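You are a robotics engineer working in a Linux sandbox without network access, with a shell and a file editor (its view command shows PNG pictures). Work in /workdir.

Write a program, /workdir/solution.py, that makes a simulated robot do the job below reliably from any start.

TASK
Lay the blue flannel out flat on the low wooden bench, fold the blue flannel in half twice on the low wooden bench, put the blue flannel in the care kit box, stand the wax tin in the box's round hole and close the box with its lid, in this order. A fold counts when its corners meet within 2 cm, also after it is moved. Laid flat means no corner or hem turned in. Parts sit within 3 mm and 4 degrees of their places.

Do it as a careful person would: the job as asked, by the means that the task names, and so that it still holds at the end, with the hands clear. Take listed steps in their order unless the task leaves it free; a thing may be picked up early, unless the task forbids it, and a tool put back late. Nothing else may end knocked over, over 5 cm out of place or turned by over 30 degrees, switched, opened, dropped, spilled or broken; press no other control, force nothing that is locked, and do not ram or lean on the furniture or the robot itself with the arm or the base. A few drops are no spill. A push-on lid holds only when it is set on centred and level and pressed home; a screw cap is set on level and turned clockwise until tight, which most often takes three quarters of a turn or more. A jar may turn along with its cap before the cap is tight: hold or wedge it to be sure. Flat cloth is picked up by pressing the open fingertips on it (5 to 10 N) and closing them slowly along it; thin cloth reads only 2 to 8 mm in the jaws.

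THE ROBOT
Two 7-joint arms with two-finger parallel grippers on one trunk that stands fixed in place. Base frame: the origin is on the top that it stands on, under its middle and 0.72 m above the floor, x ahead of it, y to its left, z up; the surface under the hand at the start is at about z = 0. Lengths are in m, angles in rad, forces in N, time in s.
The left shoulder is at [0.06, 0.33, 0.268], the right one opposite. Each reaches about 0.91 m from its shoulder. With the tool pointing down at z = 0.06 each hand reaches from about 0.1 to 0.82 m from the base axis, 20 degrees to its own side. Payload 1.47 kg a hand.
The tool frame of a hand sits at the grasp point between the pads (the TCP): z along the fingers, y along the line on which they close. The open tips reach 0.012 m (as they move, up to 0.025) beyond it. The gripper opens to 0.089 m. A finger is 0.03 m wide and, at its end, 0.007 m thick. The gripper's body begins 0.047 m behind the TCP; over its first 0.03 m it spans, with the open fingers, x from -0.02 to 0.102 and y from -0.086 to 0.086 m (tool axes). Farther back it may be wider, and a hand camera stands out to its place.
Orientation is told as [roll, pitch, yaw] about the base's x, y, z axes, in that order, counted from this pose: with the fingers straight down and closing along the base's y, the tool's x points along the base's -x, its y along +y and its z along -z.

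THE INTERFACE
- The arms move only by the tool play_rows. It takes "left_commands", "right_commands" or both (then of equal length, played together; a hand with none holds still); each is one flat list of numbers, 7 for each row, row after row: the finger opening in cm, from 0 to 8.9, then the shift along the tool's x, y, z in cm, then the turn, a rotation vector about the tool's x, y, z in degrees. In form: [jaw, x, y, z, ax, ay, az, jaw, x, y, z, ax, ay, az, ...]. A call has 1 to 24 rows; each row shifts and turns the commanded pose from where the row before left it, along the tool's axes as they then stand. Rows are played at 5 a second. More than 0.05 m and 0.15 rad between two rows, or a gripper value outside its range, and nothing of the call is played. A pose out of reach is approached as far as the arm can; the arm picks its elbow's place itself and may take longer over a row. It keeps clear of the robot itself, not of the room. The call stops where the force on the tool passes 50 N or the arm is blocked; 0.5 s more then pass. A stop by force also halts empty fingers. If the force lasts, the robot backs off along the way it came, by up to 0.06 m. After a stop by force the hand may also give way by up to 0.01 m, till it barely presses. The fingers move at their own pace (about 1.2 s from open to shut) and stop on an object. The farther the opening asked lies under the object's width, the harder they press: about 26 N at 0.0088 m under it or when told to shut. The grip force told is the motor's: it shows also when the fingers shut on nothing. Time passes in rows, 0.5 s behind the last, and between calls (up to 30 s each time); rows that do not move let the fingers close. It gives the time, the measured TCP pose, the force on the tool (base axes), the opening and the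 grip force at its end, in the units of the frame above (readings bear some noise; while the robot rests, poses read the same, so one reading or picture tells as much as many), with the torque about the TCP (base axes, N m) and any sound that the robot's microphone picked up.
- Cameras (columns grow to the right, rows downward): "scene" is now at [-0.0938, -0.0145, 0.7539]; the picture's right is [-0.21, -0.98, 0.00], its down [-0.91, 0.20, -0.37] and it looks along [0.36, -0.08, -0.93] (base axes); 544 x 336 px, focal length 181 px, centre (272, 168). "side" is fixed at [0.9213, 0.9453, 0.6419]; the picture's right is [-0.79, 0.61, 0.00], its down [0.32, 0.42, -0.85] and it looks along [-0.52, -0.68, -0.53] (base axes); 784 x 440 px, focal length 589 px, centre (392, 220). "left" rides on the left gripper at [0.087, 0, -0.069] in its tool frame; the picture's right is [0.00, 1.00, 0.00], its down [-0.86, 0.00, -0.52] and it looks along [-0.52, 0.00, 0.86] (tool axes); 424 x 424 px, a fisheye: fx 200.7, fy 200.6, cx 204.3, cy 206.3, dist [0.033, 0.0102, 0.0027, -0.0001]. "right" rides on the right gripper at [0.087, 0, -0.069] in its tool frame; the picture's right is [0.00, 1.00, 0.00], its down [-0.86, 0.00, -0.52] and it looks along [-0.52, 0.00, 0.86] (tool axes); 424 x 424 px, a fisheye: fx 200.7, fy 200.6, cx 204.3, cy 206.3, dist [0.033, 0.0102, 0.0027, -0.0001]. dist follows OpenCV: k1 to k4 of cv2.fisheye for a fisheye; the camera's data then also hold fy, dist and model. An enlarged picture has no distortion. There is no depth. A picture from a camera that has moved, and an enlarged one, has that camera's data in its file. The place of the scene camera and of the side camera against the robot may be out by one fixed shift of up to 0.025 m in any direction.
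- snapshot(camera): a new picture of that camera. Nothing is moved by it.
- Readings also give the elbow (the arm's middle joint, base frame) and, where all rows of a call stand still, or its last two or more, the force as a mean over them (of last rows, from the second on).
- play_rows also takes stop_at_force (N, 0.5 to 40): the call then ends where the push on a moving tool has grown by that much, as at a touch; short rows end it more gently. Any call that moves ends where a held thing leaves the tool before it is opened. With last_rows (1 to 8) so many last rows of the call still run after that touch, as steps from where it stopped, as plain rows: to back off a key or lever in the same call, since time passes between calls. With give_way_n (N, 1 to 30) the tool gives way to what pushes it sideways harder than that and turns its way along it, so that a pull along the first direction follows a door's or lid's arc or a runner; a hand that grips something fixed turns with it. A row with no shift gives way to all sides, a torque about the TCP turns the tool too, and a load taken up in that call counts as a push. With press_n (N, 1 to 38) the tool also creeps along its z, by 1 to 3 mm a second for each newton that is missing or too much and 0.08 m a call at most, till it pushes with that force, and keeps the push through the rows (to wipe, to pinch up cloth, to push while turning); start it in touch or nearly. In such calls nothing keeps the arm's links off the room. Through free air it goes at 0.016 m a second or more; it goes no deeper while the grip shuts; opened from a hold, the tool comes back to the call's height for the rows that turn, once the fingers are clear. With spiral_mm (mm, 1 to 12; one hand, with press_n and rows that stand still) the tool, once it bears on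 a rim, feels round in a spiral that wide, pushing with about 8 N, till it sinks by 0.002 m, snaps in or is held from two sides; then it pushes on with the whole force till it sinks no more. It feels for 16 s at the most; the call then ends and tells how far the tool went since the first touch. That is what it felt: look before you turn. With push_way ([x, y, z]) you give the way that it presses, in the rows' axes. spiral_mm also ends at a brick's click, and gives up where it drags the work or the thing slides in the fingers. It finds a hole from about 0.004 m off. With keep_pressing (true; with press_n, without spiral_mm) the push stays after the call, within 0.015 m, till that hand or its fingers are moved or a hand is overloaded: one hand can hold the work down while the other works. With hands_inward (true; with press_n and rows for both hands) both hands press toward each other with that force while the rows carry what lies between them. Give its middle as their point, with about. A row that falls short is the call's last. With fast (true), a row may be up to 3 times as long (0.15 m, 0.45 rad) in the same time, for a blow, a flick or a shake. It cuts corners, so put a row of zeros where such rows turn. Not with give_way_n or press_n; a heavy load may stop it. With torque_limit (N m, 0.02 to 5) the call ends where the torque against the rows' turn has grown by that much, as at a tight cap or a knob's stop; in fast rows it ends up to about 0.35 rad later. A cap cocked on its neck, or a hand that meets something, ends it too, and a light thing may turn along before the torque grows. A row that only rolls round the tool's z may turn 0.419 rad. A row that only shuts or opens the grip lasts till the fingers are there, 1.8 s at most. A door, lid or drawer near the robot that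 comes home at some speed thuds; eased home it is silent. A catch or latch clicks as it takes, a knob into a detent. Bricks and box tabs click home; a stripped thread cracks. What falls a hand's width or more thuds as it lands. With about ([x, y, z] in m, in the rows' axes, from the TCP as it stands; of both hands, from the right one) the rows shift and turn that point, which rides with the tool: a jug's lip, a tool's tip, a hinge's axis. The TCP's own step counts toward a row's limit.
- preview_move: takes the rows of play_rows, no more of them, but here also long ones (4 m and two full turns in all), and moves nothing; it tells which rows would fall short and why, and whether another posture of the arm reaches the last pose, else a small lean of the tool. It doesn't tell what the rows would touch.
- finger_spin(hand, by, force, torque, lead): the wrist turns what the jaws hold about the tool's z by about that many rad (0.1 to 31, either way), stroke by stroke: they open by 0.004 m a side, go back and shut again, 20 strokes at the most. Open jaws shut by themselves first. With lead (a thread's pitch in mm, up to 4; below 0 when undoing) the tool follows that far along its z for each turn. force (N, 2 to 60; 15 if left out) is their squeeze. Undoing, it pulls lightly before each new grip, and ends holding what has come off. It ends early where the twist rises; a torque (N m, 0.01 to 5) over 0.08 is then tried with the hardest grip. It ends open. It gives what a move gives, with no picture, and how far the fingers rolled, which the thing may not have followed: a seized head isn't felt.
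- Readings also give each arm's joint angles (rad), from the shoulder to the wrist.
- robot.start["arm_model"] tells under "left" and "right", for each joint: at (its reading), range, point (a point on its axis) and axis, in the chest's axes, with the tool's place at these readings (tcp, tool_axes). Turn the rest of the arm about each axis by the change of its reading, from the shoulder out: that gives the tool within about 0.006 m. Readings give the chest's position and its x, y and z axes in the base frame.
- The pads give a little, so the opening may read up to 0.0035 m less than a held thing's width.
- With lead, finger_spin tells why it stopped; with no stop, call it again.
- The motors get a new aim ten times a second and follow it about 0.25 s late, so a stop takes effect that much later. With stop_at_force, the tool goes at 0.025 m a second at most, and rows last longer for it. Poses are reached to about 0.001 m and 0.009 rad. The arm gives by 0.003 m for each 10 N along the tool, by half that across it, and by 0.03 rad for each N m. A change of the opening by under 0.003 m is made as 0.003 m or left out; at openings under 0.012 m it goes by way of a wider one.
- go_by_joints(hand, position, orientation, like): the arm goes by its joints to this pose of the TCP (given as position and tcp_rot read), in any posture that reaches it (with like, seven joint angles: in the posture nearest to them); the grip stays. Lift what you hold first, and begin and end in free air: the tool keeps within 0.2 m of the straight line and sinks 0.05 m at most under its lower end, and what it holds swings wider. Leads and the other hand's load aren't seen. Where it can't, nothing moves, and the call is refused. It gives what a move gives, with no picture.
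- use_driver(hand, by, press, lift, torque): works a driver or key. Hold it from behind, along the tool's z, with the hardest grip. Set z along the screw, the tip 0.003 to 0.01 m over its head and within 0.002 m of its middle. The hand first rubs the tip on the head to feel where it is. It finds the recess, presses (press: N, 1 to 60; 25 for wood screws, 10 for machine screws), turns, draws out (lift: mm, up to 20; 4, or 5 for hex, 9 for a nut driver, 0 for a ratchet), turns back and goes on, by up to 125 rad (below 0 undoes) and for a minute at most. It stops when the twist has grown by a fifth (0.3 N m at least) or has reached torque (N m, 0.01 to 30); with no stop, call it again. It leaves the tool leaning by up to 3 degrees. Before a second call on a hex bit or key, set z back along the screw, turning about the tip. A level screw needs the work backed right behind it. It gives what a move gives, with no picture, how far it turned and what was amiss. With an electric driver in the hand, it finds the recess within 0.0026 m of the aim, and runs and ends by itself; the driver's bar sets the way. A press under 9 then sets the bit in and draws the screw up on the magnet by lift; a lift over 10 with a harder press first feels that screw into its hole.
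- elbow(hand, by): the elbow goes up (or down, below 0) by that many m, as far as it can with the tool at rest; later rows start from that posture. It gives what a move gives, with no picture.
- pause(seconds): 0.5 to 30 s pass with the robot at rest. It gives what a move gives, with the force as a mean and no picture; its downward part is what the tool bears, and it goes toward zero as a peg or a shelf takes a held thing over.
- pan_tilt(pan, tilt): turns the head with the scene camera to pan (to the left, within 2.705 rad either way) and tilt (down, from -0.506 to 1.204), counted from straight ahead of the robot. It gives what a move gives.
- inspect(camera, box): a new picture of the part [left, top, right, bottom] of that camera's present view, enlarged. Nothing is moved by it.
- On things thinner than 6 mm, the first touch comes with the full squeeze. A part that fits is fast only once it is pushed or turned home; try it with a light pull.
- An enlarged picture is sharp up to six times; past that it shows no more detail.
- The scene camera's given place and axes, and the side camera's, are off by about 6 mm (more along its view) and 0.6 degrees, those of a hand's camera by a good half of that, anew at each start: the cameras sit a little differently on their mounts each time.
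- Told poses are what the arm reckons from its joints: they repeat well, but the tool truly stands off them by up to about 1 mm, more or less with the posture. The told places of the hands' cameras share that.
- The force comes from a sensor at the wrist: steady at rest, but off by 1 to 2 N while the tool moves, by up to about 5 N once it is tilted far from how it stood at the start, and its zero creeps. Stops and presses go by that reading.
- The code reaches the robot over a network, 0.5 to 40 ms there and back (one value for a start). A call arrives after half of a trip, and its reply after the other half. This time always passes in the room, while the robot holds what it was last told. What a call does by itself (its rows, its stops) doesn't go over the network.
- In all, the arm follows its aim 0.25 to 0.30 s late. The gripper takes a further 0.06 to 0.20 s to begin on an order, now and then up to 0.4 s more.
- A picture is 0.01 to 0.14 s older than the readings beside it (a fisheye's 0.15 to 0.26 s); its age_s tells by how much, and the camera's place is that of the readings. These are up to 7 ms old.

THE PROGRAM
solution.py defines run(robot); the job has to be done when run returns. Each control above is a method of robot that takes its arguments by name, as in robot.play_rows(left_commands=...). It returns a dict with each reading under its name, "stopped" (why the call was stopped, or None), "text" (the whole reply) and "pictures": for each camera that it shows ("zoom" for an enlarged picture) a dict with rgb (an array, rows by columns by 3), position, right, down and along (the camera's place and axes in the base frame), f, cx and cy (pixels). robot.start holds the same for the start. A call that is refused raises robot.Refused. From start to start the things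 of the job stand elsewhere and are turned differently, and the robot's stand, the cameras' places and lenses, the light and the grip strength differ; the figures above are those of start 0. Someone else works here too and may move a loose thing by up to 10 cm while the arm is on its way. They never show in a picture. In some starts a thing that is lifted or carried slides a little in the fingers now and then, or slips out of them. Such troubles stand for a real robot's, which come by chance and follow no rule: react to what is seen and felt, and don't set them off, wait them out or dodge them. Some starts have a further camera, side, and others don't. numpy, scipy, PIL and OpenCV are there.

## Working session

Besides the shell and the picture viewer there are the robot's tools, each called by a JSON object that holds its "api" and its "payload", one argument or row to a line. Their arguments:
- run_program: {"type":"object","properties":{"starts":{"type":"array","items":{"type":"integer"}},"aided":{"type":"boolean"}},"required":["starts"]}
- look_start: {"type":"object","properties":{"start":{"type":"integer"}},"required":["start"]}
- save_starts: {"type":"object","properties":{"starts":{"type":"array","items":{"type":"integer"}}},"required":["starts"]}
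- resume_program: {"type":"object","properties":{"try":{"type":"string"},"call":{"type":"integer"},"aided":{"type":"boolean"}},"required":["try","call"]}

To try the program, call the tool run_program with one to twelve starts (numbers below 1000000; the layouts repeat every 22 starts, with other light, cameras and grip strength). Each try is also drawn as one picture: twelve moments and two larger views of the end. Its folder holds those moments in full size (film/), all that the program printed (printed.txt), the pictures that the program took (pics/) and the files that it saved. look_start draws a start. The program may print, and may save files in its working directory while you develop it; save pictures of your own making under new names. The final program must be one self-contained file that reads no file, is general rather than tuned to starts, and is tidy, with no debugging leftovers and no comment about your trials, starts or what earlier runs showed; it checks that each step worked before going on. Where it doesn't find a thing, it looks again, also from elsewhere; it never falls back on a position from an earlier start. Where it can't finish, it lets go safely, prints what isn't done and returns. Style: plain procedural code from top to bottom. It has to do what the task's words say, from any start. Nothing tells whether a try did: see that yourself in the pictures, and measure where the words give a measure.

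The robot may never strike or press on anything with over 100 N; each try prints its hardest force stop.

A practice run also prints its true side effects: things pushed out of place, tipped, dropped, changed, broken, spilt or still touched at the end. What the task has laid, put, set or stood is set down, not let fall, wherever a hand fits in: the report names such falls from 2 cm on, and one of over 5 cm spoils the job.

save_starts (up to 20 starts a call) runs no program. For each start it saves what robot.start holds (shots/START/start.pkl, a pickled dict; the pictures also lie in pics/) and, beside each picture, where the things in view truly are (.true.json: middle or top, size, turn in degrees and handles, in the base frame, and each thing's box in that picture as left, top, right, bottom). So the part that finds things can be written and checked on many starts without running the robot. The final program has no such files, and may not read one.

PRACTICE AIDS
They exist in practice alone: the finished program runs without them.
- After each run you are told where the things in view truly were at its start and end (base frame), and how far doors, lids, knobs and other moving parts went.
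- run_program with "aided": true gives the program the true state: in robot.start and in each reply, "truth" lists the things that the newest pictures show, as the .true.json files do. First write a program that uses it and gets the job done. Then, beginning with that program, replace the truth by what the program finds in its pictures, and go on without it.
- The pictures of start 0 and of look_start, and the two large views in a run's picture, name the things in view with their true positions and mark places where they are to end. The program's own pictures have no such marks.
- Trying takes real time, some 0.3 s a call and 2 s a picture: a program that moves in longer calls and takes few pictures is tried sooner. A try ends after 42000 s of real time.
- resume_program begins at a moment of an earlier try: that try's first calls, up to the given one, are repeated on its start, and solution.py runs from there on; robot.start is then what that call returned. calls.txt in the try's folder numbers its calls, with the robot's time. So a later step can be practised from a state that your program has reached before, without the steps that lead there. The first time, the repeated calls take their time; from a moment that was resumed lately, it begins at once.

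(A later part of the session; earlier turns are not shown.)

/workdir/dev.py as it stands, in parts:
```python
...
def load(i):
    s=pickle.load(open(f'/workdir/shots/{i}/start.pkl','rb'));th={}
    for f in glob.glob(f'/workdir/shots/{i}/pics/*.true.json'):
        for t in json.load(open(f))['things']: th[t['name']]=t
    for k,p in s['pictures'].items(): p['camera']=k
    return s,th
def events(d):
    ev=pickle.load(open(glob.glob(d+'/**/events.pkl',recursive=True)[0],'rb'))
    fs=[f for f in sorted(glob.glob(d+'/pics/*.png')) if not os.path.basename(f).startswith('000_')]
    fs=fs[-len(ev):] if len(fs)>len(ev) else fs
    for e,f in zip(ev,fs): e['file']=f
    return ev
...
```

```bash
cd /workdir && cat src/clothact.py
```

```text
# ---------------------------------------------------------------- gripping the flannel

def come_down(grips):
    """From above onto the flannel, ready to stop at anything hard."""
    must(move({hand: changed(grip, z=0.05) for hand, grip in grips.items()}, jaw_step=0.02))
    if move(grips, step=0.01, stop_at_force=12):
        must(move(grips, step=0.005, stop_at_force=12))


def wait_for_grip(hands):
    for _ in range(2):
        if min(ROBOT[hand + "_grasp_force"] for hand in hands) < 15:
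            call("pause", seconds=0.6)
    note_bite(hands)


def squeeze(tracks, press):
    """Presses the open fingertips on the cloth and shuts them along it."""
    if play({hand: track[:1] * 2 + track for hand, track in tracks.items()}, press_n=press):
        play({hand: [changed(measured(hand), jaw=min(p[6], width(hand))) for p in track] for hand, track in tracks.items()}, press_n=press)
    wait_for_grip(tracks)


def with_opening(p, jaw):
    """The pose with another opening and the fingertips as high as before: wide open, the fingers reach less far."""
    return np.r_[p[:3] + tool_axes(p)[:, 2] * np.interp(jaw, (0.04, 0.06, 0.075, OPEN), (0, 0.004, 0.008, 0.013)), p[3:6], jaw]


def levelled(grips):
    """Presses the open fingertips on the cloth; returns the grips rolled so that both fingers of each hand bear alike."""
    come_down({hand: with_opening(grip, grip[6]) for hand, grip in grips.items()})
    free = {hand: np.array(ROBOT[hand + "_torque"]) for hand in grips}
    for _ in range(2):
        play({hand: [with_opening(grip, grip[6])] * 4 for hand, grip in grips.items()}, press_n=7)
        twist = {hand: (ROBOT[hand + "_torque"] - free[hand])[:2] @ heading(grip[3]) for hand, grip in grips.items()}
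        log("twist", twist)
        grips = {hand: tipped(grip, -left_of(heading(grip[3])), 0.04 * twist[hand]) for hand, grip in grips.items()}
    return grips


def shutting(grip):
    return [with_opening(grip, jaw) for jaw in (*np.linspace(grip[6], 0.013, 4), 0)]


def gather(grips, press=7):
    """Pushes the flannel up into a ridge between the fingertips."""
    squeeze({hand: shutting(grip) for hand, grip in levelled(grips).items()}, press)


def skim(grips, most):
    """Gathers the top of the flannel alone, with no more push than it takes. A hand that gets too little tries again a
    little farther in, one that gets too much tries clear of the ridge that it has made."""
    for thickest in (most, most, most, 0.012):
        STAT.append("skim")
        gather(grips, 4.5)
        ways = {hand: left_of(heading(grip[3])) for hand, grip in grips.items()}
        grips = {hand: changed(grip, xy=grip[:2] + ways[hand] * np.copysign(0.023 if width(hand) > most else 0.005, ways[hand] @ (AT["flannel"] - grip[:2])))
                 for hand, grip in grips.items() if not 0.00195 < width(hand) < thickest}
        if not grips:
            return
        let_go(grips, 0.035)
    raise Trouble("the fingers caught nothing")


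def scoop(hand, grip, inward):
    """One finger pushes the edge of the layers up against the other, which holds them down and gives way a little, so that
    the top layer doesn't bunch."""
    jaws = np.r_[np.arange(grip[6], 0.0125, -0.005), 0, 0]
    shares = np.minimum((grip[6] - jaws) / (grip[6] - 0.007), 1)
    come_down({hand: grip})
    squeeze({hand: [changed(grip, xy=grip[:2] + inward * share * (grip[6] + 0.007) / 2, jaw=jaw) for jaw, share in zip(jaws, shares)]}, 8)


def let_go(hands, opening=0.04, press=3):
    """Opens the fingers while they press, which flattens what they held, and draws the hands up."""
    jaws = [0, 0, 0, *np.linspace(0.0133, opening, round(opening / 0.013))]
    play({hand: [with_opening(measured(hand), jaw) for jaw in jaws] for hand in hands}, press_n=press)
    up = {hand: [changed(measured(hand), z=0.035, jaw=opening), leaned(hand, changed(measured(hand), z=0.1, jaw=opening, toward=(0, 0)))] for hand in hands}
    if move(up, step=[0.015, 0.04]):
        must(move(up, step=[0.015, 0.04]))


def free_hands():
    """Sets down whatever the hands hold, opens them and raises them, away from the other arm's shoulder."""
    for hand in sorted(HANDS, key=lambda hand: np.linalg.norm(measured(hand)[:2] - SHOULDER[other(hand)])):
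        if holds(hand) and not holds(other(hand)):
            move({hand: changed(measured(hand), z=0.007)}, step=0.02, stop_at_force=5)
        if JAW[hand] == 0:
            move({hand: changed(measured(hand), jaw=width(hand) + 0.025)}, rest=2)
        p = measured(hand)
        out = p[:2] - SHOULDER[other(hand)]
        if p[2] < 0.09 or np.linalg.norm(out) < 0.22:
            clear = changed(p, xy=p[:2] + unit(out) * max(0.26 - np.linalg.norm(out), 0), z=max(p[2], 0.12), toward=(0, 0))
            move({hand: leaned(hand, clear)}, step=0.02, stop_at_force=20)


# ---------------------------------------------------------------- laying the flannel flat
# A corner has its point, its two hems, and a side: which of them leads to the corner that the other hand takes.

def carried(p, pivot, to, turn):
    """A pose after the flannel has been turned about the pivot and brought with it to another place."""
    return np.r_[to + spun(p[:2] - pivot, turn), p[2], p[3] + turn, spun(p[4:6], turn), p[6]]


def carried_corner(corner, to):
    """A gripped corner as it lies when the hand has gone on to another pose."""
    grip, turn = corner["grip"], to[3] - corner["grip"][3]
    return dict(corner, grip=to, point=to[:2] + spun(corner["point"] - grip[:2], turn), hems=spun(corner["hems"], turn))


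def with_grip(corner, misses):
    """The corner with a grip across a hem, short of the tip, the outer finger just off the cloth and the inner one clear of
    folds. After a miss it is the other hem, after more the bite is wider."""
    side, wider = corner["side"], 0.01 * min(misses // 2, 2)
    side ^= int(corner["runs"][1 - side] < min(40, corner["runs"][side])) ^ misses % 2
    hem = corner["hems"][side]
    return dict(corner, grip=pose(corner["point"] + 0.021 * hem + (0.015 + wider / 2) * left_of(hem) * (1 - 2 * side), 0.007, angle_of(hem), 0.04 + wider))


def dragged(hand, corner, anchor):
    """The hand's pose when it has dragged a gripped corner away from the anchor."""
    end = drag_end(hand, anchor, corner["grip"][:2])
    return pose(end, 0.02, corner["grip"][3] + wrap(angle_of(anchor - end) - angle_of(corner["hems"].sum(0))), 0)


def spread_plan(corners, first, held):
    """The paths of both hands till the flannel lies at the work place, or None. The first hand brings its corner to held
    before the other takes its own."""
    trailing = 1 - 2 * corners["right"]["side"]
    centre, along = work_place(trailing)
    back = trailing * left_of(along)
    line = centre - back * (SIDE / 2 - 0.012)
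    taken = {**corners, first: carried_corner(corners[first], held)}
    across = unit(taken["left"]["grip"][:2] - taken["right"]["grip"][:2])
    half, paths = (SIDE - sum((corner["grip"][:2] - corner["point"]) @ corner["hems"][corner["side"]] for corner in taken.values())) / 2, {}
    for hand, sign in zip(HANDS, (1, -1)):
        grip, hem = taken[hand]["grip"], taken[hand]["hems"][taken[hand]["side"]]
        yaw = grip[3] + wrap(angle_of(-sign * across) - angle_of(hem)) + wrap(angle_of(along) - angle_of(across))
        taking = [corners[hand]["grip"], held, held] if hand == first else [changed(grip, z=ABSENT), changed(grip, z=0.1), grip]
        paths[hand] = taking + [changed(grip, xy=grip[:2] - 0.008 * sign * across, z=0.12, jaw=0),
                                pose(line + 0.36 * back + (half - 0.024) * sign * along, 0.275, yaw, 0), pose(line + half * sign * along, 0.01, yaw, 0)]
    paths = best_turns(paths)
    return paths and {"paths": paths, "centre": centre, "along": along, "back": back, "line": line,
                      "halves": half + np.array([-0.029, -0.02, -0.013, -0.008, -0.004, -0.001, 0.002, 0.0045, 0.007])}


def tease(corners):
    """Presses shut fingertips on the very tips of corners and draws them out of the heap, clear of its pleats."""
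    paths = {}
    for hand, corner in corners.items():
        out, straighter = -unit(corner["hems"].sum(0)), int(np.argmax(corner["runs"]))
        way = spun(-corner["hems"][straighter], 0.8 - 1.6 * straighter)
        choices = [free_stretch(hand, corner["point"] - 0.005 * out, spun(way, turn), 0.07 - 0.02 * abs(turn), -5, 0.015) for turn in (0, 0.4, -0.4, 0.8, -0.8, 1.2, -1.2)]
        paths[hand] = max(choices, key=lambda path: np.linalg.norm(path[2] - path[1]) if path else -1)
        STAT.append("tease %s%s(%d,%d):%.0f" % (hand[0], corner_name(corner["point"]), *corner["runs"], 1000 * np.linalg.norm(paths[hand][2] - paths[hand][1]) if paths[hand] else -1))
    if len(paths) > 1 and all(paths.values()):
        before, after = (np.linalg.norm((paths["left"][k] - paths["right"][k])[:2]) for k in (1, 2))
        share = np.clip((0.272 - before) / max(after - before, 0.001), 0.4, 1)
        STAT.append("share%.2f" % share)
        paths = {hand: [*path[:2], path[1] + share * (path[2] - path[1])] for hand, path in paths.items()}
    if not stroke(paths, 5) and len(paths) > 1:
        STAT.append("singly")
        for hand, path in paths.items():
            stroke({hand: path}, 5)


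def take_corner(hand, corner, misses):
    """Tells whether the fingers got a sound bite. They don't shut on more than one layer: that would tangle the flannel."""
    grip = leaned(hand, corner["grip"])
    travel({hand: leaned(hand, changed(grip, z=0.1))})
    come_down({hand: grip})
    play({hand: [grip] * 4}, press_n=7)
    STAT.append("(%d,%d)z%.1f" % (*corner["runs"], 1000 * measured(hand)[2]))
    if measured(hand)[2] > 0.0015 + 0.0005 * misses:
        must(move({hand: leaned(hand, changed(grip, z=0.1, toward=(0, 0)))}))
        tease({hand: corner})
        return False
    squeeze({hand: list(np.linspace(changed(grip, z=measured(hand)[2]), changed(grip, z=measured(hand)[2], jaw=0), 5))}, 7)
    if 0.0017 < width(hand) < 0.012:
        return True
    let_go([hand], grip[6])
    return False


def first_corner(view, misses):
    """Chooses two neighbouring corners. Returns the hand that takes the surer one, the corners, the plan, and whether the
    second has to be looked for again once the first has been pulled."""
    found, outline = corners_around("left", view["outline"])
    lid_gaps = point_gaps(outline, footprint("lid"))
    under_lid = lid_gaps.min() < 0.012
    for doubt, a, b in neighbours(found, outline)[:8]:
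        for corners in sorted(({"left": a, "right": b}, {"left": b, "right": a}), key=lambda c: -pair_room(c["left"]["point"], c["right"]["point"])):
            corners = {hand: with_grip(corner, misses) for hand, corner in corners.items()}
            room = {hand: min(finger_room(corner["grip"]) - 0.002, reach_room(hand, corner["grip"][:2], 0.02) + 0.01) for hand, corner in corners.items()}
            first = min(HANDS, key=lambda hand: corners[hand]["doubt"] + 100 * (room[hand] < 0) + 3.5 * (hand == "right")
                        + 8 * (under_lid and np.linalg.norm(corners[hand]["point"] - outline[lid_gaps.argmin()]) < 0.12))
            if room[first] < 0 or corners[first]["doubt"] > 4.5:
                continue
            grip, away = corners[first]["grip"], corners[first]["grip"][:2] - corners[other(first)]["grip"][:2]
            if not under_lid and room[other(first)] > 0 and doubt < 6.5 and pair_room(corners["left"]["point"], corners["right"]["point"]) > -0.06:
                for pull in np.maximum(np.array([0.14, 0.18, 0.21, 0.24]) - np.linalg.norm(away), 0):
                    held = changed(grip, xy=grip[:2] + unit(away) * pull, z=0.012, jaw=0)
                    plan = finger_room(held) > 0 and spread_plan(corners, first, held)
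                    if plan:
                        note_pair(corners, first, held)
                        return first, corners, plan, pull > 0.045
            tail = lid_gaps.argmin() if under_lid else np.linalg.norm(outline - grip[:2], axis=1).argmax()
            held = dragged(first, corners[first], outline[tail])
            moved = carried_corner(corners[first], held)
            hem = unit(moved["hems"].sum(0) + moved["hems"][moved["side"]])
            corners[other(first)] = with_grip({"point": moved["point"] + 0.28 * hem, "hems": np.array([-hem, -hem]), "runs": (0, 0), "side": 1 - moved["side"]}, 0)
            plan = spread_plan(corners, first, held)
            log("pair", doubt, first, corners, held, bool(plan))
            if plan:
                note_pair(corners, first, held)
                return first, corners, plan, True
    raise Trouble("no corner can be taken")


def second_corner(first, corner, near, misses):
    """Looks with the free hand for the neighbour of the corner that the first hand holds."""
    hand, choices = other(first), []
    for found, side in product(corners_around(hand, rectangle(near, 0, (0.21, 0.21)))[0], (0, 1)):
        chord = corner["point"] - found["point"]
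        misfit = max(np.linalg.norm(chord) - 0.305, 0) * 200 + max(0.23 - np.linalg.norm(chord), 0) * 20 + 2.5 * (1 - found["hems"][side] @ unit(chord))
        choices.append((found["doubt"] + misfit + 10 * min(np.linalg.norm(found["point"] - near), 0.1) + (side == corner["side"]), dict(found, side=side)))
    for (doubt, found), more in product(sorted(choices, key=lambda choice: choice[0]), (0, 1)):
        if doubt < 8 and np.linalg.norm(corner["point"] - found["point"]) > 0.12:
            corners = {first: dict(corner, side=1 - found["side"]), hand: with_grip(found, misses + more)}
            plan = finger_room(corners[hand]["grip"]) > 0.002 and reach_room(hand, corners[hand]["grip"][:2], 0.02) > -0.01 and spread_plan(corners, first, corner["grip"])
            log("second", doubt, corners[hand], bool(plan))
            if plan:
                note_pair(corners, first, corner["grip"])
                return corners, plan
    raise Trouble("no second corner can be taken")


def trail(hand, end):
    """Lays what hangs from one hand out in a line, from above the anchor to the end."""
    must(move({hand: [leaned(hand, changed(end, xy=hanging_anchor(hand), z=0.3)), end]}, step=0.035))
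    AT["flannel"] = (hanging_anchor(hand) + end[:2]) / 2


def hanging_anchor(hand):
    return work_place(-1)[0] + np.array([0.04, -0.17] if hand == "left" else [0.0, 0.19])


def pull_taut(plan):
    """Moves the raised hands apart till the hem between them pulls; returns half their distance."""
    tops, along = {hand: path[4] for hand, path in plan["paths"].items()}, plan["along"]
    middle, pulls = (tops["left"][:2] + tops["right"][:2]) / 2, []
    for half in plan["halves"]:
        must(move({hand: leaned(hand, changed(tops[hand], xy=middle + sign * along * half)) for hand, sign in zip(HANDS, (1, -1))}))
        pulls.append((np.array(ROBOT["right_wrist_force"]) - ROBOT["left_wrist_force"])[:2] @ along / 2)
        if pulls[-1] > min(pulls[0], 0.3) + 0.6:
< truncated lines 257-437 >
...orners_of(view)
    return heading(2 * angle_of(corners[0] - corners[2]))


def square_up(view, excess):
    """Stretches the diagonal that is too short: cloth gives on the bias, and the corners of a skewed square don't meet in a fold."""
    corners, k, pull = corners_of(view), int(excess > 0), abs(excess) / 3.1 + 0.0035
    for inset in (0.045, 0.065, 0.085):
        for ends in sorted(corners[[[k, k + 2], [k + 2, k]]], key=lambda ends: -pair_room(*ends)):
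            ways = [unit(end - corners.mean(0)) for end in ends]
            if stroke({hand: free_stretch(hand, end - inset * way, way, pull) for hand, end, way in zip(HANDS, ends, ways)}, 5):
                STAT.append("diag %s%s in%.0f pull%.1f" % (corner_name(ends[0]), corner_name(ends[1]), 1000 * inset, 1000 * pull))
                return
    raise Trouble("the flannel can't be pulled square")


# ---------------------------------------------------------------- folding the flannel

def tipped(p, way, angle):
    """The pose with the wrist tipped along way about the fingertips."""
    return pose_of(p[:3], Rot.from_rotvec(np.r_[left_of(way) * angle, 0]).as_matrix() @ tool_axes(p), p[3], p[6])


def leave_crease(hands, way, ahead, rise, opening):
    """Opens the fingers backward and draws the hands away forward, so that the crease lies down."""
    paths = {}
    for hand in hands:
        p = changed(measured(hand), jaw=0.016)
        closing = tool_axes(p)[:, 1]
        p[:3] -= 0.004 * closing * np.sign(closing[:2] @ way)
        away = changed(p, xy=p[:2] + ahead * way, z=p[2] + rise, jaw=opening)
        paths[hand] = [p, away, leaned(hand, changed(away, z=0.1, toward=(0, 0)))]
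    must(move({hand: path[0] for hand, path in paths.items()}, rest=2))
    must(move({hand: path[1:] for hand, path in paths.items()}, step=[0.008, 0.03]))


def fold_plan(grips, low, tip, outlook):
    """The hands' paths for a fold: they take the flannel on the line of the fold, lift it till both halves hang, and lay
    them down together, tipped forward. The half that faces along the way comes to lie underneath."""
    hang = (SIDE - grips["left"][6]) / 2
    landing = ((hang + 0.08, hang + 0.029, 0), (hang - 0.01, hang - 0.015, 0.3 * tip), (0.02 + 0.5 * low, low + 0.011, tip), (0.5 * low - 0.005, low, tip))
    middle, way, turn = landing_place(grips, landing, outlook)
    pivot, crease, paths = (grips["left"][:2] + grips["right"][:2]) / 2, middle + crease_ahead(grips) * way, {}
    share = next((share for share in (1, 0.8, 0.6, 0.4, 0.2) if all(
        within_reach(hand, tipped(carried(grip, pivot, crease + 0.035 * way, turn), way, share * tip)) for hand, grip in grips.items())), 0)
    STAT.append("way%.0f turn%.0f tip%.2f" % (np.degrees(angle_of(way)), np.degrees(turn), share * tip))
    for hand, grip in grips.items():
        down = [tipped(changed(carried(grip, pivot, crease - behind * way, turn), z=z, jaw=0), way, share * angle) for behind, z, angle in landing]
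        top = changed(grip, z=down[0][2], jaw=0)
        paths[hand] = np.array([grip, top, carried(top, pivot, (pivot + crease - landing[0][0] * way) / 2, turn / 2)] + down)
    paths = best_turns(paths)
    if paths is None:
        raise Trouble("the hands have no room to fold")
    log("fold paths", paths, way_gap(paths["left"], paths["right"]))
    return {"paths": paths, "pivot": pivot, "middle": middle, "way": way, "turn": turn}


def fold(plan, take, creases):
    """creases: the ways that the creases face which the flannel has already."""
    paths = plan["paths"]
    travel({hand: changed(path[0], z=0.1) for hand, path in paths.items()})
    take({hand: path[0] for hand, path in paths.items()})
    for hand, path in paths.items():
        inward = unit(plan["pivot"] - path[0, :2])
        path[:, :2] += spun(inward * ((measured(hand) - path[0])[:2] @ inward - 0.0005), path[:, 3] - path[0, 3])
    AT["flannel"], AT["creases"] = plan["middle"], [spun(known, plan["turn"]) for known in creases] + [plan["way"]]
    must(move({hand: path[1:4] for hand, path in paths.items()}, step=0.025, rest=2))
    note_bite(paths)
    must(move({hand: path[4:] for hand, path in paths.items()}, step=0.02))
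    low = paths["left"][-1, 2]
    leave_crease(HANDS, plan["way"], 0.031 + 0.5 * low, 0.017 - low, 0.036)


def take_single(grips):
    gather(grips)
    note_gather(grips)
    if not all(0.0015 < width(hand) < 0.006 and measured(hand)[2] < 0.0032 for hand in HANDS):
        let_go(HANDS, grips["left"][6], 7)
        raise Trouble("the fingers got a poor bite")


def take_double(grips, hem_hand):
    """Gathers both layers. At the hems the lower one would stay behind, so the hand there draws the upper one in a little
    and is rolled outward, till the edges of its fingertips bear on both."""
    crease_hand, inward = other(hem_hand), heading(grips[hem_hand][3])
    for least in (0.0033, 0.0033, 0.0026):
        level = levelled({**grips, hem_hand: changed(grips[hem_hand], xy=grips[hem_hand][:2] - 0.01 * inward, z=0.008, toward=(0, 0))})
        start, holding = (changed(level[hand], z=measured(hand)[2]) for hand in (hem_hand, crease_hand))
        slid = changed(start, xy=grips[hem_hand][:2])
        play({hem_hand: [start] * 2 + list(np.linspace(start, slid, 6)), crease_hand: [holding] * 8}, press_n=3)
        rolled = changed(tipped(slid, -inward, 0.15), z=slid[2] + 0.00125)
        play({hem_hand: list(np.linspace(slid, rolled, 4)), crease_hand: [holding] * 4}, press_n=3)
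        rolled, holding = changed(rolled, z=measured(hem_hand)[2] + 0.001), changed(holding, z=measured(crease_hand)[2] + 0.001)
        squeeze({hem_hand: shutting(rolled), crease_hand: shutting(holding)}, 8)
        note_gather(grips, hem_hand)
        if least < width(hem_hand) < 0.009 and 0.0018 < width(crease_hand) < 0.009:
            return
        let_go(HANDS, 0.045, 7)
    raise Trouble("the fingers got a poor bite")


def fold_first(view):
    """What a side lacks in length is curled up at the hem that the hands held, so its true middle lies toward that hem."""
    corners, held = corners_of(view), AT["hem"]
    sides = (np.roll(corners, -1, 0) - corners) / side_lengths(corners)[:, None]
    curled = np.clip(SIDE + 0.0015 - side_lengths(corners), 0, 0.01) * (sides @ held)
    mids = (corners + np.roll(corners, -1, 0) + curled[:, None] * sides) / 2 - 0.001 * held
    k = max(range(4), key=lambda k: pair_room(mids[k], mids[k - 2]))
    along, grips = unit(mids[k] - mids[k - 2]), {}
    for hand, mid, sign in zip(HANDS, (mids[k], mids[k - 2]), (1, -1)):
        choices = [pose(mid - sign * inset * along, 0.007, angle_of(along), 0.045) for inset in (0.012, 0.02, 0.028, 0.036)]
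        grips[hand] = max(choices, key=lambda grip: min(finger_room(grip), 0.006))
    plan = fold_plan(grips, 0.0095, 0.35, lambda middle, way, turn: before_second(middle, way) - 0.015 * (spun(way, -turn) @ held > 0.5))
    if spun(plan["way"], -plan["turn"]) @ held > 0.5: STAT.append("UNDER")
    fold(plan, take_single, [])


def edge_toward(view, out):
    """The middle of the side of the flannel that faces about this way, on its very edge, and the side's normal."""
    corners = corners_of(view)
    sides = np.roll(corners, -1, 0) - corners
    k = cross(out, sides / side_lengths(corners)[:, None]).argmax()
    mid, out = corners[k] + sides[k] / 2, -left_of(unit(sides[k]))
    d = view["outline"] - mid
    near = (np.abs(cross(out, d)) < 0.02) & (np.abs(d @ out) < 0.04)
    return mid + out * np.median(d[near] @ out), out


def fold_second(view):
    crease, hem = (edge_toward(view, sign * AT["creases"][0])[0] for sign in (1, -1))
    middle, across = (crease + hem) / 2, unit(hem - crease)
    hem_hand = "left" if second_room(middle, across) > second_room(middle, -across) else "right"
    STAT.append("hem %s" % hem_hand[0])
    grips = {hem_hand: pose(hem - 0.02 * across, 0.012, angle_of(-across), 0.045, 0.15 * across),
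             other(hem_hand): pose(crease + 0.017 * across, 0.012, angle_of(across), 0.045, -0.25 * across)}
    plan = fold_plan(grips, 0.0125, 0.55, lambda middle, way, turn: before_box(middle, way))
    fold(plan, lambda grips: take_double(grips, hem_hand), AT["creases"][:1])


def crease_point(view):
    """The place on the last crease by which the folded flannel is carried, the way that the crease faces, and how far to
    the left of its middle that place is."""
    crease, out = edge_toward(view, AT["creases"][1])
    aside = -np.sign(left_of(out) @ AT["creases"][0]) * 0.015
    return crease + aside * left_of(out), out, aside


def lift_crease(p):
    must(move({"left": p}, step=0.015, rest=2))
    note_bite(["left"])
    if not holds("left"):
        raise Trouble("the fingers caught nothing")
    if width("left") > 0.007:
        raise Undone("the layers have bunched between the fingers")


def box_path(aside, yaw, out):
    """The way of a hand that holds the last crease, low over the box's near wall onto the felt."""
    felt, forward = way_into_box()
    return [leaned("left", pose(felt + aside * left_of(forward) + ahead * forward, z, yaw + wrap(angle_of(forward) - angle_of(out)), 0))
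            for ahead, z in ((-0.17, 0.035), (-0.135, 0.07), (-0.07, 0.07), (0.01, 0.05), (0.055, 0.016))]


def even_out(view):
    """Lifts the folded flannel by its last crease and draws it along the bench, so that the lowest layer trails out to its
    full length. The crease is left standing."""
    point, out, aside = crease_point(view)
    far = next((far for far in (0.08, 0.065, 0.05) if clearance(rectangle(point + far * out, angle_of(out), (0.04, 0.17))) > 0), 0.035)
    grip = pose(point - 0.011 * out, 0.01, angle_of(out) + np.pi / 2, 0.042, 0.07 * out)
    path = [grip] + [leaned("left", pose(point + ahead * out, z, grip[3], 0))
                     for ahead, z in ((-0.027, 0.04), (-0.027, 0.08), (far - 0.07, 0.08), (far - 0.035, 0.04), (far, V["land"]), (far - V["back"], V["land"]))]
    path = best_turn("left", path + box_path(aside, grip[3], out))[:len(path)]
    travel({"left": changed(path[0], z=0.1)})
    scoop("left", path[0], -out)
    note_side("scooped")
    lift_crease(path[1])
    AT["flannel"], AT["ridge"] = point + (far - 0.06) * out, (path[-1], out, aside)
    must(move({"left": path[2:]}, step=0.02))
    note_side("landed")
    must(move({"left": changed(path[-1], jaw=0.022)}, rest=2))
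    note_side("opened")
    must(move({"left": [changed(path[-1], z=0.035, jaw=0.022), leaned("left", changed(path[-1], z=0.1, jaw=0.022))]}, step=[0.01, 0.04]))
    note_side("off")


def into_box(view):
    """Pinches the standing crease again and draws the folded flannel into the box."""
    locate("box")
    ridge, out, aside = AT["ridge"]
    grip = changed(ridge, xy=ridge[:2] + V["fore"] * out, jaw=V["open"])
    path = best_turn("left", [grip, changed(ridge, z=0.04)] + box_path(aside, ridge[3], out))
    travel({"left": leaned("left", changed(path[0], z=0.1))})
    come_down({"left": path[0]})
    note_side("astride")
    must(move({"left": changed(path[1], z=ridge[2] + V["rise"])}, jaw_step=0.006, rest=2))
    wait_for_grip(["left"])
    note_side("pinched")
    lift_crease(path[1])
    felt, forward = way_into_box()
    AT["flannel"], AT["creases"] = felt, [spun(way, path[-1, 3] - path[0, 3]) for way in AT["creases"]]
    must(move({"left": path[2:]}, step=0.02))
    leave_crease(["left"], forward, 0.02, 0.025, 0.026)


def felt_outline():
    return rectangle(way_into_box()[0], AT["box"][2], (0.2, 0.2))


def lies_in_box(view):
    return inside(felt_outline(), view["outline"]) > -0.003


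def recover():
    """After a mishap: frees the hands and looks where the things now are."""
    free_hands()
    find_things(sweep(0))


def lay_flat():
    """Looks at the flannel and does the next thing that it needs, till it lies flat and square. Returns that view of it."""
    spreads = teased = misses = failures = pulls = 0
    stroked, grain, AT["hem"] = [], np.zeros(2), None
    while ROBOT["clock"] < PATIENCE:
        try:
            view = see_flannel(0.39)
            cloth_stat(folds_shown(view), view)
            if view["area"] > 0.7 * SIDE**2:
                AT["creases"] = []
            grain = grain * bool(stroked) + skew(view) * diagonal_turn(view) * (pulls == 0)
            if stroked and folds_shown(view) == 0:
                excess = skew(view) + 0.003 * np.sign(grain @ diagonal_turn(view))
                if abs(excess) < 0.003 + 0.001 * pulls or pulls == 3:
                    return view
                pulls += 1
                square_up(view, excess)
            elif AT["hem"] is not None and view["area"] > (0.95 if stroked else 0.8) * SIDE**2 and squarely(view) and len(stroked) < 4 and failures < 2:
                smooth(view, stroked)
            elif AT["creases"] or failures > 1 or misses + teased > 4 or spreads > 3 or point_gaps(view["outline"], footprint("box")).min() < -0.02:
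                spreads = teased = misses = failures = pulls = 0
                stroked = []
                if not peel(view):
                    STAT.append("drag out")
                    drag_out(view)
            else:
                stroked, pulls = [], 0
                outcome, failures = spread(view, misses, teased), 0
                spreads, misses, teased = (spreads + 1, 0, 0) if outcome == "spread" else (spreads, misses + (outcome == "missed"), teased + 1)
        except MISHAPS as trouble:
            note_trouble(trouble)
            failures += 1
            recover()
    raise GivenUp("the flannel would not lie as it should")


def advance(step, view, before, after):
    """Does a step and returns the view of its result. It is repeated only while the flannel still lies as it did."""
    for _ in range(2):
        try:
            step(view)
        except MISHAPS as trouble:
            note_trouble(trouble)
            recover()
        view = see_flannel(0.33 if after == 1 else 0.26)
        stage = folds_shown(view, 0.003 * (step is dress))
        if stage == 2 and lies_in_box(view):
            stage = BOXED
        cloth_stat(stage, view)
        if after > 1 and len(AT["creases"]) == 2: stack_stat()
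        if stage == after:
            return view
        if stage != before:
            break
    raise Undone("the flannel doesn't lie neatly")


def pack_flannel():
    """Lays the flannel flat, folds it twice and puts it in the box. Where a step leaves it untidy, it starts again."""
    while True:
        try:
            view = lay_flat()
            view = advance(fold_first, view, 0, 1)
            view = advance(fold_second, view, 1, 2)
            view = advance(dress, view, 2, 2)
            view = advance(into_box, view, 2, BOXED)
            view = advance(dress, view, BOXED, BOXED)
            locate("box")
            if lies_in_box(view):
                return
        except (Undone, *MISHAPS) as trouble:
            note_trouble(trouble)
            free_hands()
```

```bash
cd /workdir && sed -n 255,440p src/clothact.py
```

```text
        pulls.append((np.array(ROBOT["right_wrist_force"]) - ROBOT["left_wrist_force"])[:2] @ along / 2)
        if pulls[-1] > min(pulls[0], 0.3) + 0.6:
            break
    log("span", 2 * half, np.round(pulls, 2))
    STAT.append("span%.0f" % (2000 * half))
    return half - 0.002 * (pulls[-1] > 2)


def lay_out(plan):
    """Lifts the flannel by the two corners held and lays it down, its lower hem grazing the bench so that it trails."""
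    paths, along, back = plan["paths"], plan["along"], plan["back"]
    must(move({hand: leaned(hand, path[3]) for hand, path in paths.items()}, step=0.025))
    if not all(map(holds, HANDS)):
        raise Trouble("a corner slipped out of the fingers")
    half = pull_taut(plan)
    must(move({hand: [leaned(hand, changed(paths[hand][5], xy=plan["line"] + back * behind + sign * along * half, z=z))
                      for behind, z in plan.get("descent", ((0.22, 0.237), (0.03, 0.022), (0, 0.007)))] for hand, sign in zip(HANDS, (1, -1))}, step=0.03))
    let_go(HANDS)
    AT["flannel"], AT["hem"], AT["creases"] = plan["centre"], -back, plan.get("creases", [])


def spread(view, misses, teased):
    """Takes the flannel by two neighbouring corners and lays it out; tells what came of it. Where one slips, the other is kept."""
    first, corners, plan, look_again = first_corner(view, misses)
    pleated = {hand: corner for hand, corner in corners.items() if "doubt" in corner and min(corner["runs"]) < (52, 32, 0)[min(teased, 2)]}
    if pleated and view["area"] < 0.9 * SIDE**2:
        tease(pleated)
        return "teased"
    path = plan["paths"][first]
    corner, near = dict(corners[first], grip=path[0]), corners[other(first)]["point"]
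    if not take_corner(first, corner, misses):
        return "missed"
    misses = 0
    must(move({first: [leaned(first, changed(p, z=0.012 + 0.018 * look_again, jaw=0)) for p in path[:2]] + [leaned(first, path[1])]}, step=0.025))
    for _ in range(4):
        if look_again:
            corners, plan = second_corner(first, carried_corner(corner, measured(first)), near, misses)
        hand, look_again, corner = other(first), True, dict(corner, side=corners[first]["side"])
        corners = {first: corner, hand: dict(corners[hand], grip=plan["paths"][hand][2])}
        near = corners[hand]["point"]
        if not take_corner(hand, corners[hand], misses):
            misses += 1
            continue
        try:
            lay_out(plan)
            return "spread"
        except Trouble:
            STAT.append("slip")
            if holds("left") == holds("right"):
                raise
        first = "left" if holds("left") else "right"
        corner = corners[first]
        move({other(first): leaned(other(first), changed(measured(other(first)), z=max(measured(other(first))[2], 0.12), jaw=0.04))})
        travel({})
        end = dragged(first, carried_corner(corner, measured(first)), hanging_anchor(first))
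        end[3] = within_turn(first, end[:2], end[3])
        trail(first, end)
        near = end[:2] + 0.26 * unit(hanging_anchor(first) - end[:2])
    raise Trouble("the flannel would not spread")


def peel_plan(view, out):
    """Two places on the flannel along the side that faces out, and the hands' paths from there to the work place; or None."""
    spots, reach = view["points"][cv2.distanceTransform(view["mask"], cv2.DIST_L2, 3) > 24][::3, :2], view["outline"] @ out
    bared = 2 * np.clip(np.ptp(reach) - 0.15, 0, 0.014) * (len(AT["creases"]) == 1)
    spots = spots[spots @ out < reach.max() - 0.024 - bared]
    if not len(spots):
        return None
    ends = np.array([spots[(spots @ (out + 0.7 * sign * left_of(out))).argmax()] for sign in (1, -1)])
    ends = max(ends, ends[::-1], key=lambda ends: pair_room(*ends))
    across, half = unit(ends[0] - ends[1]), np.linalg.norm(ends[0] - ends[1]) / 2
    if not 0.04 < half < 0.135:
        return None
    trailing = -np.sign(left_of(across) @ out)
    centre, along = work_place(trailing)
    back, turn = trailing * left_of(along), wrap(angle_of(along) - angle_of(across))
    line, lean = centre - back * (SIDE / 2 - 0.03), np.clip(10 * (0.075 - half), 0, 0.25)
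    for askew in sorted(product((0, 1.1, -1.1), repeat=2), key=np.linalg.norm):
        paths = {}
        for hand, end, sign, by in zip(HANDS, ends, (1, -1), askew):
            yaw = angle_of(-sign * across) + by
            grip = leaned(hand, pose(end, 0.005, yaw, 0.035, -lean * heading(yaw)))
            top, down = (leaned(hand, pose(line + behind * back + half * sign * along, z, yaw + turn, 0, -lean * heading(yaw + turn)))
                         for behind, z in ((0.36, 0.34), (0, 0.01)))
            paths[hand] = [changed(grip, z=0.1), grip, grip, leaned(hand, changed(grip, z=0.16, jaw=0)), top, down]
        paths = all(finger_room(path[1]) > 0.002 and reach_room(hand, path[1][:2], 0.04) > 0 for hand, path in paths.items()) and best_turns(paths)
        if paths:
            STAT.append("askew%.1f/%.1f" % askew)
            return {"paths": paths, "centre": centre, "along": along, "back": back, "line": line, "halves": np.arange(half - 0.002, 0.137, 0.006),
                    "creases": [spun(way, turn) for way in AT["creases"] if way @ out > -0.7], "descent": ((0.24, 0.27), (0.01, 0.04), (-0.008, 0.025), (0, 0.007))}
    return None


def peel(view):
    """Lifts the flannel by two places of its top layer, so that its folds fall open, and lays it out. It is taken at the
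    side opposite its last crease, else at its longest. Tells whether the hands had room to."""
    sides = np.roll(frame_of(view), -1, 0) - frame_of(view)
    outs = np.array([-left_of(unit(side)) for side in sides])
    for k in np.argsort(outs @ (AT["creases"][-1] + AT["creases"][0] / 2) if AT["creases"] else -np.linalg.norm(sides, axis=1)):
        plan = peel_plan(view, outs[k])
        if plan:
            STAT.append("peel%.0f/%.0f" % (np.degrees(angle_of(outs[k])), 2000 * plan["halves"][0] + 4))
            travel({hand: path[0] for hand, path in plan["paths"].items()})
            skim({hand: path[1] for hand, path in plan["paths"].items()}, 0.0052 if len(AT["creases"]) == 2 else 0.0033)
            lay_out(plan)
            return True
    return False


def drag_out(view):
    """Lifts the flannel with the left hand, wherever there is room to take it, and lays it down in a line."""
    depth = cv2.distanceTransform(view["mask"], cv2.DIST_L2, 3)
    spots = view["points"][depth > min(28, 0.7 * depth.max())][::7, :2]
    gaps = np.array([point_gaps(spots, thing) for thing in things()])
    gaps[0] = np.abs(gaps[0] + WALL / 2)
    room = np.minimum(gaps.min(0) - 0.035, 0.75 - np.linalg.norm(spots - SHOULDER["left"], axis=1))
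    free_corner, AT["creases"] = view["centre"] - 0.04 * sum(AT["creases"]), []
    spot = spots[(np.linalg.norm(spots - view["centre"], axis=1) + 5 * (spots - view["centre"]) @ (free_corner - view["centre"]) + 10 * np.minimum(room, 0)).argmax()]
    grip = best_turn("left", leaned("left", pose(spot, 0.01, angle_of(np.subtract(*frame_of(view)[:2])), 0.035)))
    travel({"left": changed(grip, z=0.1)})
    skim({"left": grip}, 0.0033)
    must(move({"left": leaned("left", changed(grip, z=0.2, jaw=0))}, step=0.03))
    anchor = hanging_anchor("left")
    end = drag_end("left", anchor, anchor)
    yaw = within_turn("left", end, grip[3])
    must(move({"left": leaned("left", pose((anchor + end) / 2, 0.41, yaw, 0))}, rest=4))
    trail("left", pose(end, 0.008, yaw, 0))
    let_go(["left"])


def stroke(paths, press):
    """Glides shut fingertips over the flannel, which lays over what stands up, then presses and draws them on. Tells
    whether they had room to."""
    paths = all(paths.values()) and (best_turns(paths) if len(paths) > 1 else {hand: best_turn(hand, path) for hand, path in paths.items()})
    if not paths:
        return False
    travel({hand: leaned(hand, changed(path[0], z=0.08)) for hand, path in paths.items()})
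    come_down({hand: path[0] for hand, path in paths.items()})
    must(move({hand: path[1] for hand, path in paths.items()}, step=0.008))
    rows = max(7, int(np.linalg.norm([path[2] - path[1] for path in paths.values()], axis=1).max() / 0.007))
    play({hand: [path[1]] * 3 + list(np.linspace(path[1], path[2], rows)) for hand, path in paths.items()}, press_n=press)
    must(move({hand: [changed(measured(hand), z=0.04), leaned(hand, changed(measured(hand), z=0.1, jaw=0.04))] for hand in paths}))
    return True


def free_stretch(hand, start, way, length, lead=0, height=0.007):
    """Where a stroke comes down to a height, lead millimetres along its way, and the ends of as much of it as there is
    room for; or None."""
    stops = [leaned(hand, pose(start + 0.001 * k * way, 0.005, angle_of(way) + np.pi / 2, 0)) for k in range(min(lead, 0), round(1000 * length) + 1)]
    stops = stops[:np.cumprod([finger_room(p) > 0.002 and reach_room(hand, p[:2], 0.06) > 0 for p in stops]).sum()]
    return stops and [changed(stops[:max(lead, 0) + 1][-1], z=height), stops[:max(-lead, 0) + 1][-1], stops[-1]]


def smooth(view, done):
    """Strokes the two corners of a hem outward; done holds the ways that the stroked hems faced. First comes the hem that
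    the hands held, which stands up in a ridge and is pushed over inward before it is drawn out, then the shortest hem,
    then the opposite one."""
    corners, kind = corners_of(view), len(done) % 3
    lengths, outward = side_lengths(corners), np.array([-left_of(unit(side)) for side in np.roll(corners, -1, 0) - corners])
    for k in np.argsort(lengths if kind == 1 else outward @ (done[-1] if kind else -AT["hem"])):
        ends, paths = max(corners[[[k, (k + 1) % 4], [(k + 1) % 4, k]]], key=lambda ends: pair_room(*ends)), {}
        for hand, (end, far) in zip(HANDS, (ends, ends[::-1])):
            diagonal, apart = unit(end - corners.mean(0)), unit(end - far)
            if kind:
                paths[hand] = free_stretch(hand, end - 0.012 * diagonal, unit(diagonal + 0.75 * apart), 0.028 + 0.6 * (SIDE - lengths[k]), -30)
            else:
                paths[hand] = free_stretch(hand, end - 0.016 * apart - 0.015 * outward[k], unit(outward[k] + 0.2 * apart),
                                           0.024 + SIDE - min(lengths[k - 1], lengths[k - 3]), 12, 0.017)
        if stroke(paths, 4):
            STAT.append("hem%d %.0f " % (kind, 1000 * lengths[k]) + "/".join("%s%s:%.0f" % (h[0], corner_name(e), 1000 * np.linalg.norm(paths[h][2][:2] - paths[h][1][:2])) for h, e in zip(HANDS, ends)))
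            return done.append(outward[k])
    raise Trouble("no hem can be stroked")


def skew(view):
    """By how much the diagonal from the first corner is longer than the other."""
    corners = corners_of(view)
    return np.linalg.norm(corners[0] - corners[2]) - np.linalg.norm(corners[1] - corners[3])


def diagonal_turn(view):
    """The direction of the diagonal from the first corner as a doubled angle, so that the other diagonal has the opposite one."""
    corners = corners_of(view)
    return heading(2 * angle_of(corners[0] - corners[2]))
```

{"api": "resume_program", "payload": {
  "try": "048_start13",
  "call": 145,
  "aided": true
}}

```text
start 13: the program ran to its end; ended at 283 s after 51 calls; force stops 0; side effects: none; picture: runs/061_start13/film.png
truly, at the start (base frame, m): blue flannel middle [0.359, 0.099, 0.017], its own corners [[0.329, 0.005, 0.008], [0.42, 0.082, 0.002], [0.388, 0.195, 0.003], [0.251, 0.062, 0.002]], 28% lying open; low wooden bench top [0.297, 0.17, 0.0], turned 45.0 degrees; care kit box inside top [0.711, 0.23, 0.005], turned 45.0 degrees; red wax tin middle [0.126, -0.011, 0.016], turned 74.0 degrees; maple box lid middle [0.22, -0.223, 0.018], turned 43.0 degrees
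truly, at the end (base frame, m): blue flannel middle [0.5, 0.054, 0.004], its own corners [[0.415, 0.113, 0.003], [0.419, 0.104, 0.003], [0.423, 0.116, 0.002], [0.427, 0.113, 0.007]], 27% lying open; low wooden bench top [0.297, 0.17, 0.0], turned 45.0 degrees; care kit box inside top [0.711, 0.23, 0.005], turned 45.0 degrees; red wax tin middle [0.126, -0.011, 0.016], turned 74.0 degrees; maple box lid middle [0.22, -0.223, 0.018], turned 43.0 degrees; care kit box middle [0.686, 0.254, 0.022], turned 45.0 degrees
hem l way13 turn-22 tip0.55 l4.4/r3.6 sym133,-131,-132,128 l4.4/r3.2 
 248s s2 a0.28 [19] o0.27 z22: 0(6 3 z2) 1(4 -7 z1) 2(-10 6 z1) 3(-0 -1 z7) l4.4 
    scooped w4.4 top22 0(6 3 z2) 1(5 -8 z1) 2(-10 5 z1) 3(-1 -0 z5) l3.6 
    landed w3.6 top29 0(5 3 z3) 1(4 -7 z3) 2(-3 3 z1) 3(-6 1 z7) 
    opened w21.6 top27 0(4 3 z3) 1(3 -7 z3) 2(-4 3 z1) 3(-4 1 z6) 
    off w21.6 top18 0(4 3 z3) 1(2 -7 z3) 2(-5 4 z1) 3(-2 0 z7) 
 265s s2 a0.27 [13] o0.26 z18: 0(4 3 z3) 1(2 -7 z3) 2(-5 4 z1) 3(-2 0 z7) 
    astride w34.1 top18 0(3 3 z3) 1(3 -7 z3) 2(-5 4 z1) 3(-1 0 z7) l0.8 
    pinched w0.8 top19 0(4 3 z3) 1(2 -7 z3) 2(-5 4 z2) 3(-2 0 z7) l0.8 !! the fingers caught nothing real 778
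```

```bash
cd /workdir && python3 seq.py 'draw|side|scooped|landed|opened|off|astride|pinched' 4 230 061_13:245:330; ls runs/061_start13/pics | tail -30; grep -n "def note_side" -A14 src/devlog.py
```

```text
177_left.json
177_left.png
178_zoom.json
178_zoom.png
189_zoom.json
189_zoom.png
199_left.json
199_left.png
200_zoom.json
200_zoom.png
205_zoom.json
205_zoom.png
208_zoom.json
208_zoom.png
211_zoom.json
211_zoom.png
213_zoom.json
213_zoom.png
216_left.json
216_left.png
217_zoom.json
217_zoom.png
220_left.json
220_left.png
224_zoom.json
224_zoom.png
227_zoom.json
227_zoom.png
163:def note_side(tag):
164-    if not V.get("steps"): return
165-    TAG[0] = "draw " + tag; picture("left", (120, 190, 300, 370))
166-    t = truth("blue flannel")
167-    STAT.append("\n    %s w%.1f top%.0f" % (tag, 1000 * width("left"), 1000 * t["top_z"])); stack_stat()Traceback (most recent call last):
  File "/workdir/seq.py", line 12, in <module>
    n=int(sys.argv[2]); rows=[np.hstack(ims[k:k+n]) for k in range(0,len(ims),n)]; W=max(r.shape[1] for r in rows)
                                                                                     ~~~^^^^^^^^^^^^^^^^^^^^^^^^^^
ValueError: max() iterable argument is empty
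```

```bash
cd /workdir && cat seq.py; python3 - <<'E'
import pickle
ev=pickle.load(open('runs/061_start13/events.pkl','rb'))
print(type(ev),len(ev))
for e in ev: print({k:(v if k in('tag','clock','t','name','file') else '') for k,v in e.items()} if isinstance(e,dict) else e[:3])
E
tail -30 runs/061_start13/calls.txt | cut -c1-150
```

```text
"""seq.py rundir t0 t1 tagregex cols height : montage of pictures in a time window"""
exec(open('/workdir/dev.py').read())
import re
ims=[]
for spec in sys.argv[4:]:
    d,t0,t1=spec.split(':'); d='runs/'+d.replace('_','_start')
    for e in events(d):
        if float(t0)<=e['clock']<=float(t1) and re.fullmatch(sys.argv[1],e['tag']):
            im=cv2.imread(e['file']); im=(255*(im/255.)**0.55).astype(np.uint8) if e['tag']=='gathered' else im; H=int(sys.argv[3])
            if e['camera']=='side' and im.shape[1]>im.shape[0]*1.4: c=(im.shape[1]-int(im.shape[0]*1.4))//2; im=im[:,c:im.shape[1]-c]
            im=cv2.resize(im,(int(im.shape[1]*H/im.shape[0]),H),interpolation=cv2.INTER_AREA); ims.append(label(im,'%s %.0f %s'%(d[14:],e['clock'],e['tag'])))
n=int(sys.argv[2]); rows=[np.hstack(ims[k:k+n]) for k in range(0,len(ims),n)]; W=max(r.shape[1] for r in rows)
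cv2.imwrite('/tmp/a.png',np.vstack([np.pad(r,((0,0),(0,W-r.shape[1]),(0,0))) for r in rows])); print(len(ims))
<class 'list'> 14
{'tag': 'flannel', 'camera': '', 'position': '', 'cx': '', 'clock': 211.3, 'truth': '', 'mount': '', 'pose': ''}
{'tag': 'zoom', 'camera': '', 'position': '', 'cx': '', 'clock': 211.3, 'truth': '', 'mount': '', 'pose': ''}
{'tag': 'gathered', 'camera': '', 'position': '', 'cx': '', 'clock': 231.0, 'truth': '', 'mount': '', 'pose': ''}
{'tag': 'flannel', 'camera': '', 'position': '', 'cx': '', 'clock': 247.6, 'truth': '', 'mount': '', 'pose': ''}
{'tag': 'zoom', 'camera': '', 'position': '', 'cx': '', 'clock': 247.6, 'truth': '', 'mount': '', 'pose': ''}
{'tag': 'draw scooped', 'camera': '', 'position': '', 'cx': '', 'clock': 254.9, 'truth': '', 'mount': '', 'pose': ''}
{'tag': 'draw landed', 'camera': '', 'position': '', 'cx': '', 'clock': 259.4, 'truth': '', 'mount': '', 'pose': ''}
{'tag': 'draw opened', 'camera': '', 'position': '', 'cx': '', 'clock': 260.6, 'truth': '', 'mount': '', 'pose': ''}
{'tag': 'draw off', 'camera': '', 'position': '', 'cx': '', 'clock': 262.4, 'truth': '', 'mount': '', 'pose': ''}
{'tag': 'flannel', 'camera': '', 'position': '', 'cx': '', 'clock': 265.1, 'truth': '', 'mount': '', 'pose': ''}
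{'tag': 'zoom', 'camera': '', 'position': '', 'cx': '', 'clock': 265.1, 'truth': '', 'mount': '', 'pose': ''}
{'tag': 'box', 'camera': '', 'position': '', 'cx': '', 'clock': 267.8, 'truth': '', 'mount': '', 'pose': ''}
{'tag': 'draw astride', 'camera': '', 'position': '', 'cx': '', 'clock': 273.6, 'truth': '', 'mount': '', 'pose': ''}
{'tag': 'draw pinched', 'camera': '', 'position': '', 'cx': '', 'clock': 275.8, 'truth': '', 'mount': '', 'pose': ''}
167 247.6 s snapshot
168 247.8 s inspect
169 249.0 s go_by_joints
170 250.1 s play_rows
171 252.2 s play_rows
172 254.9 s play_rows
173 255.0 s inspect
174 256.5 s play_rows
175 259.4 s play_rows
176 259.5 s inspect
177 260.6 s play_rows
178 260.6 s inspect
179 262.4 s play_rows
180 262.4 s inspect
181 263.3 s go_by_joints
182 265.1 s play_rows
183 265.1 s snapshot
184 265.2 s inspect
185 267.1 s go_by_joints
186 267.8 s play_rows
187 267.9 s snapshot
188 270.1 s go_by_joints
189 271.3 s play_rows
190 273.6 s play_rows
191 273.6 s inspect
192 275.8 s play_rows
193 275.8 s inspect
194 277.3 s play_rows
195 279.1 s play_rows
196 282.9 s play_rows
```

```bash
cd /workdir && python3 seq.py 'draw.*|zoom' 4 300 061_13:245:330
```

```text
8
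```

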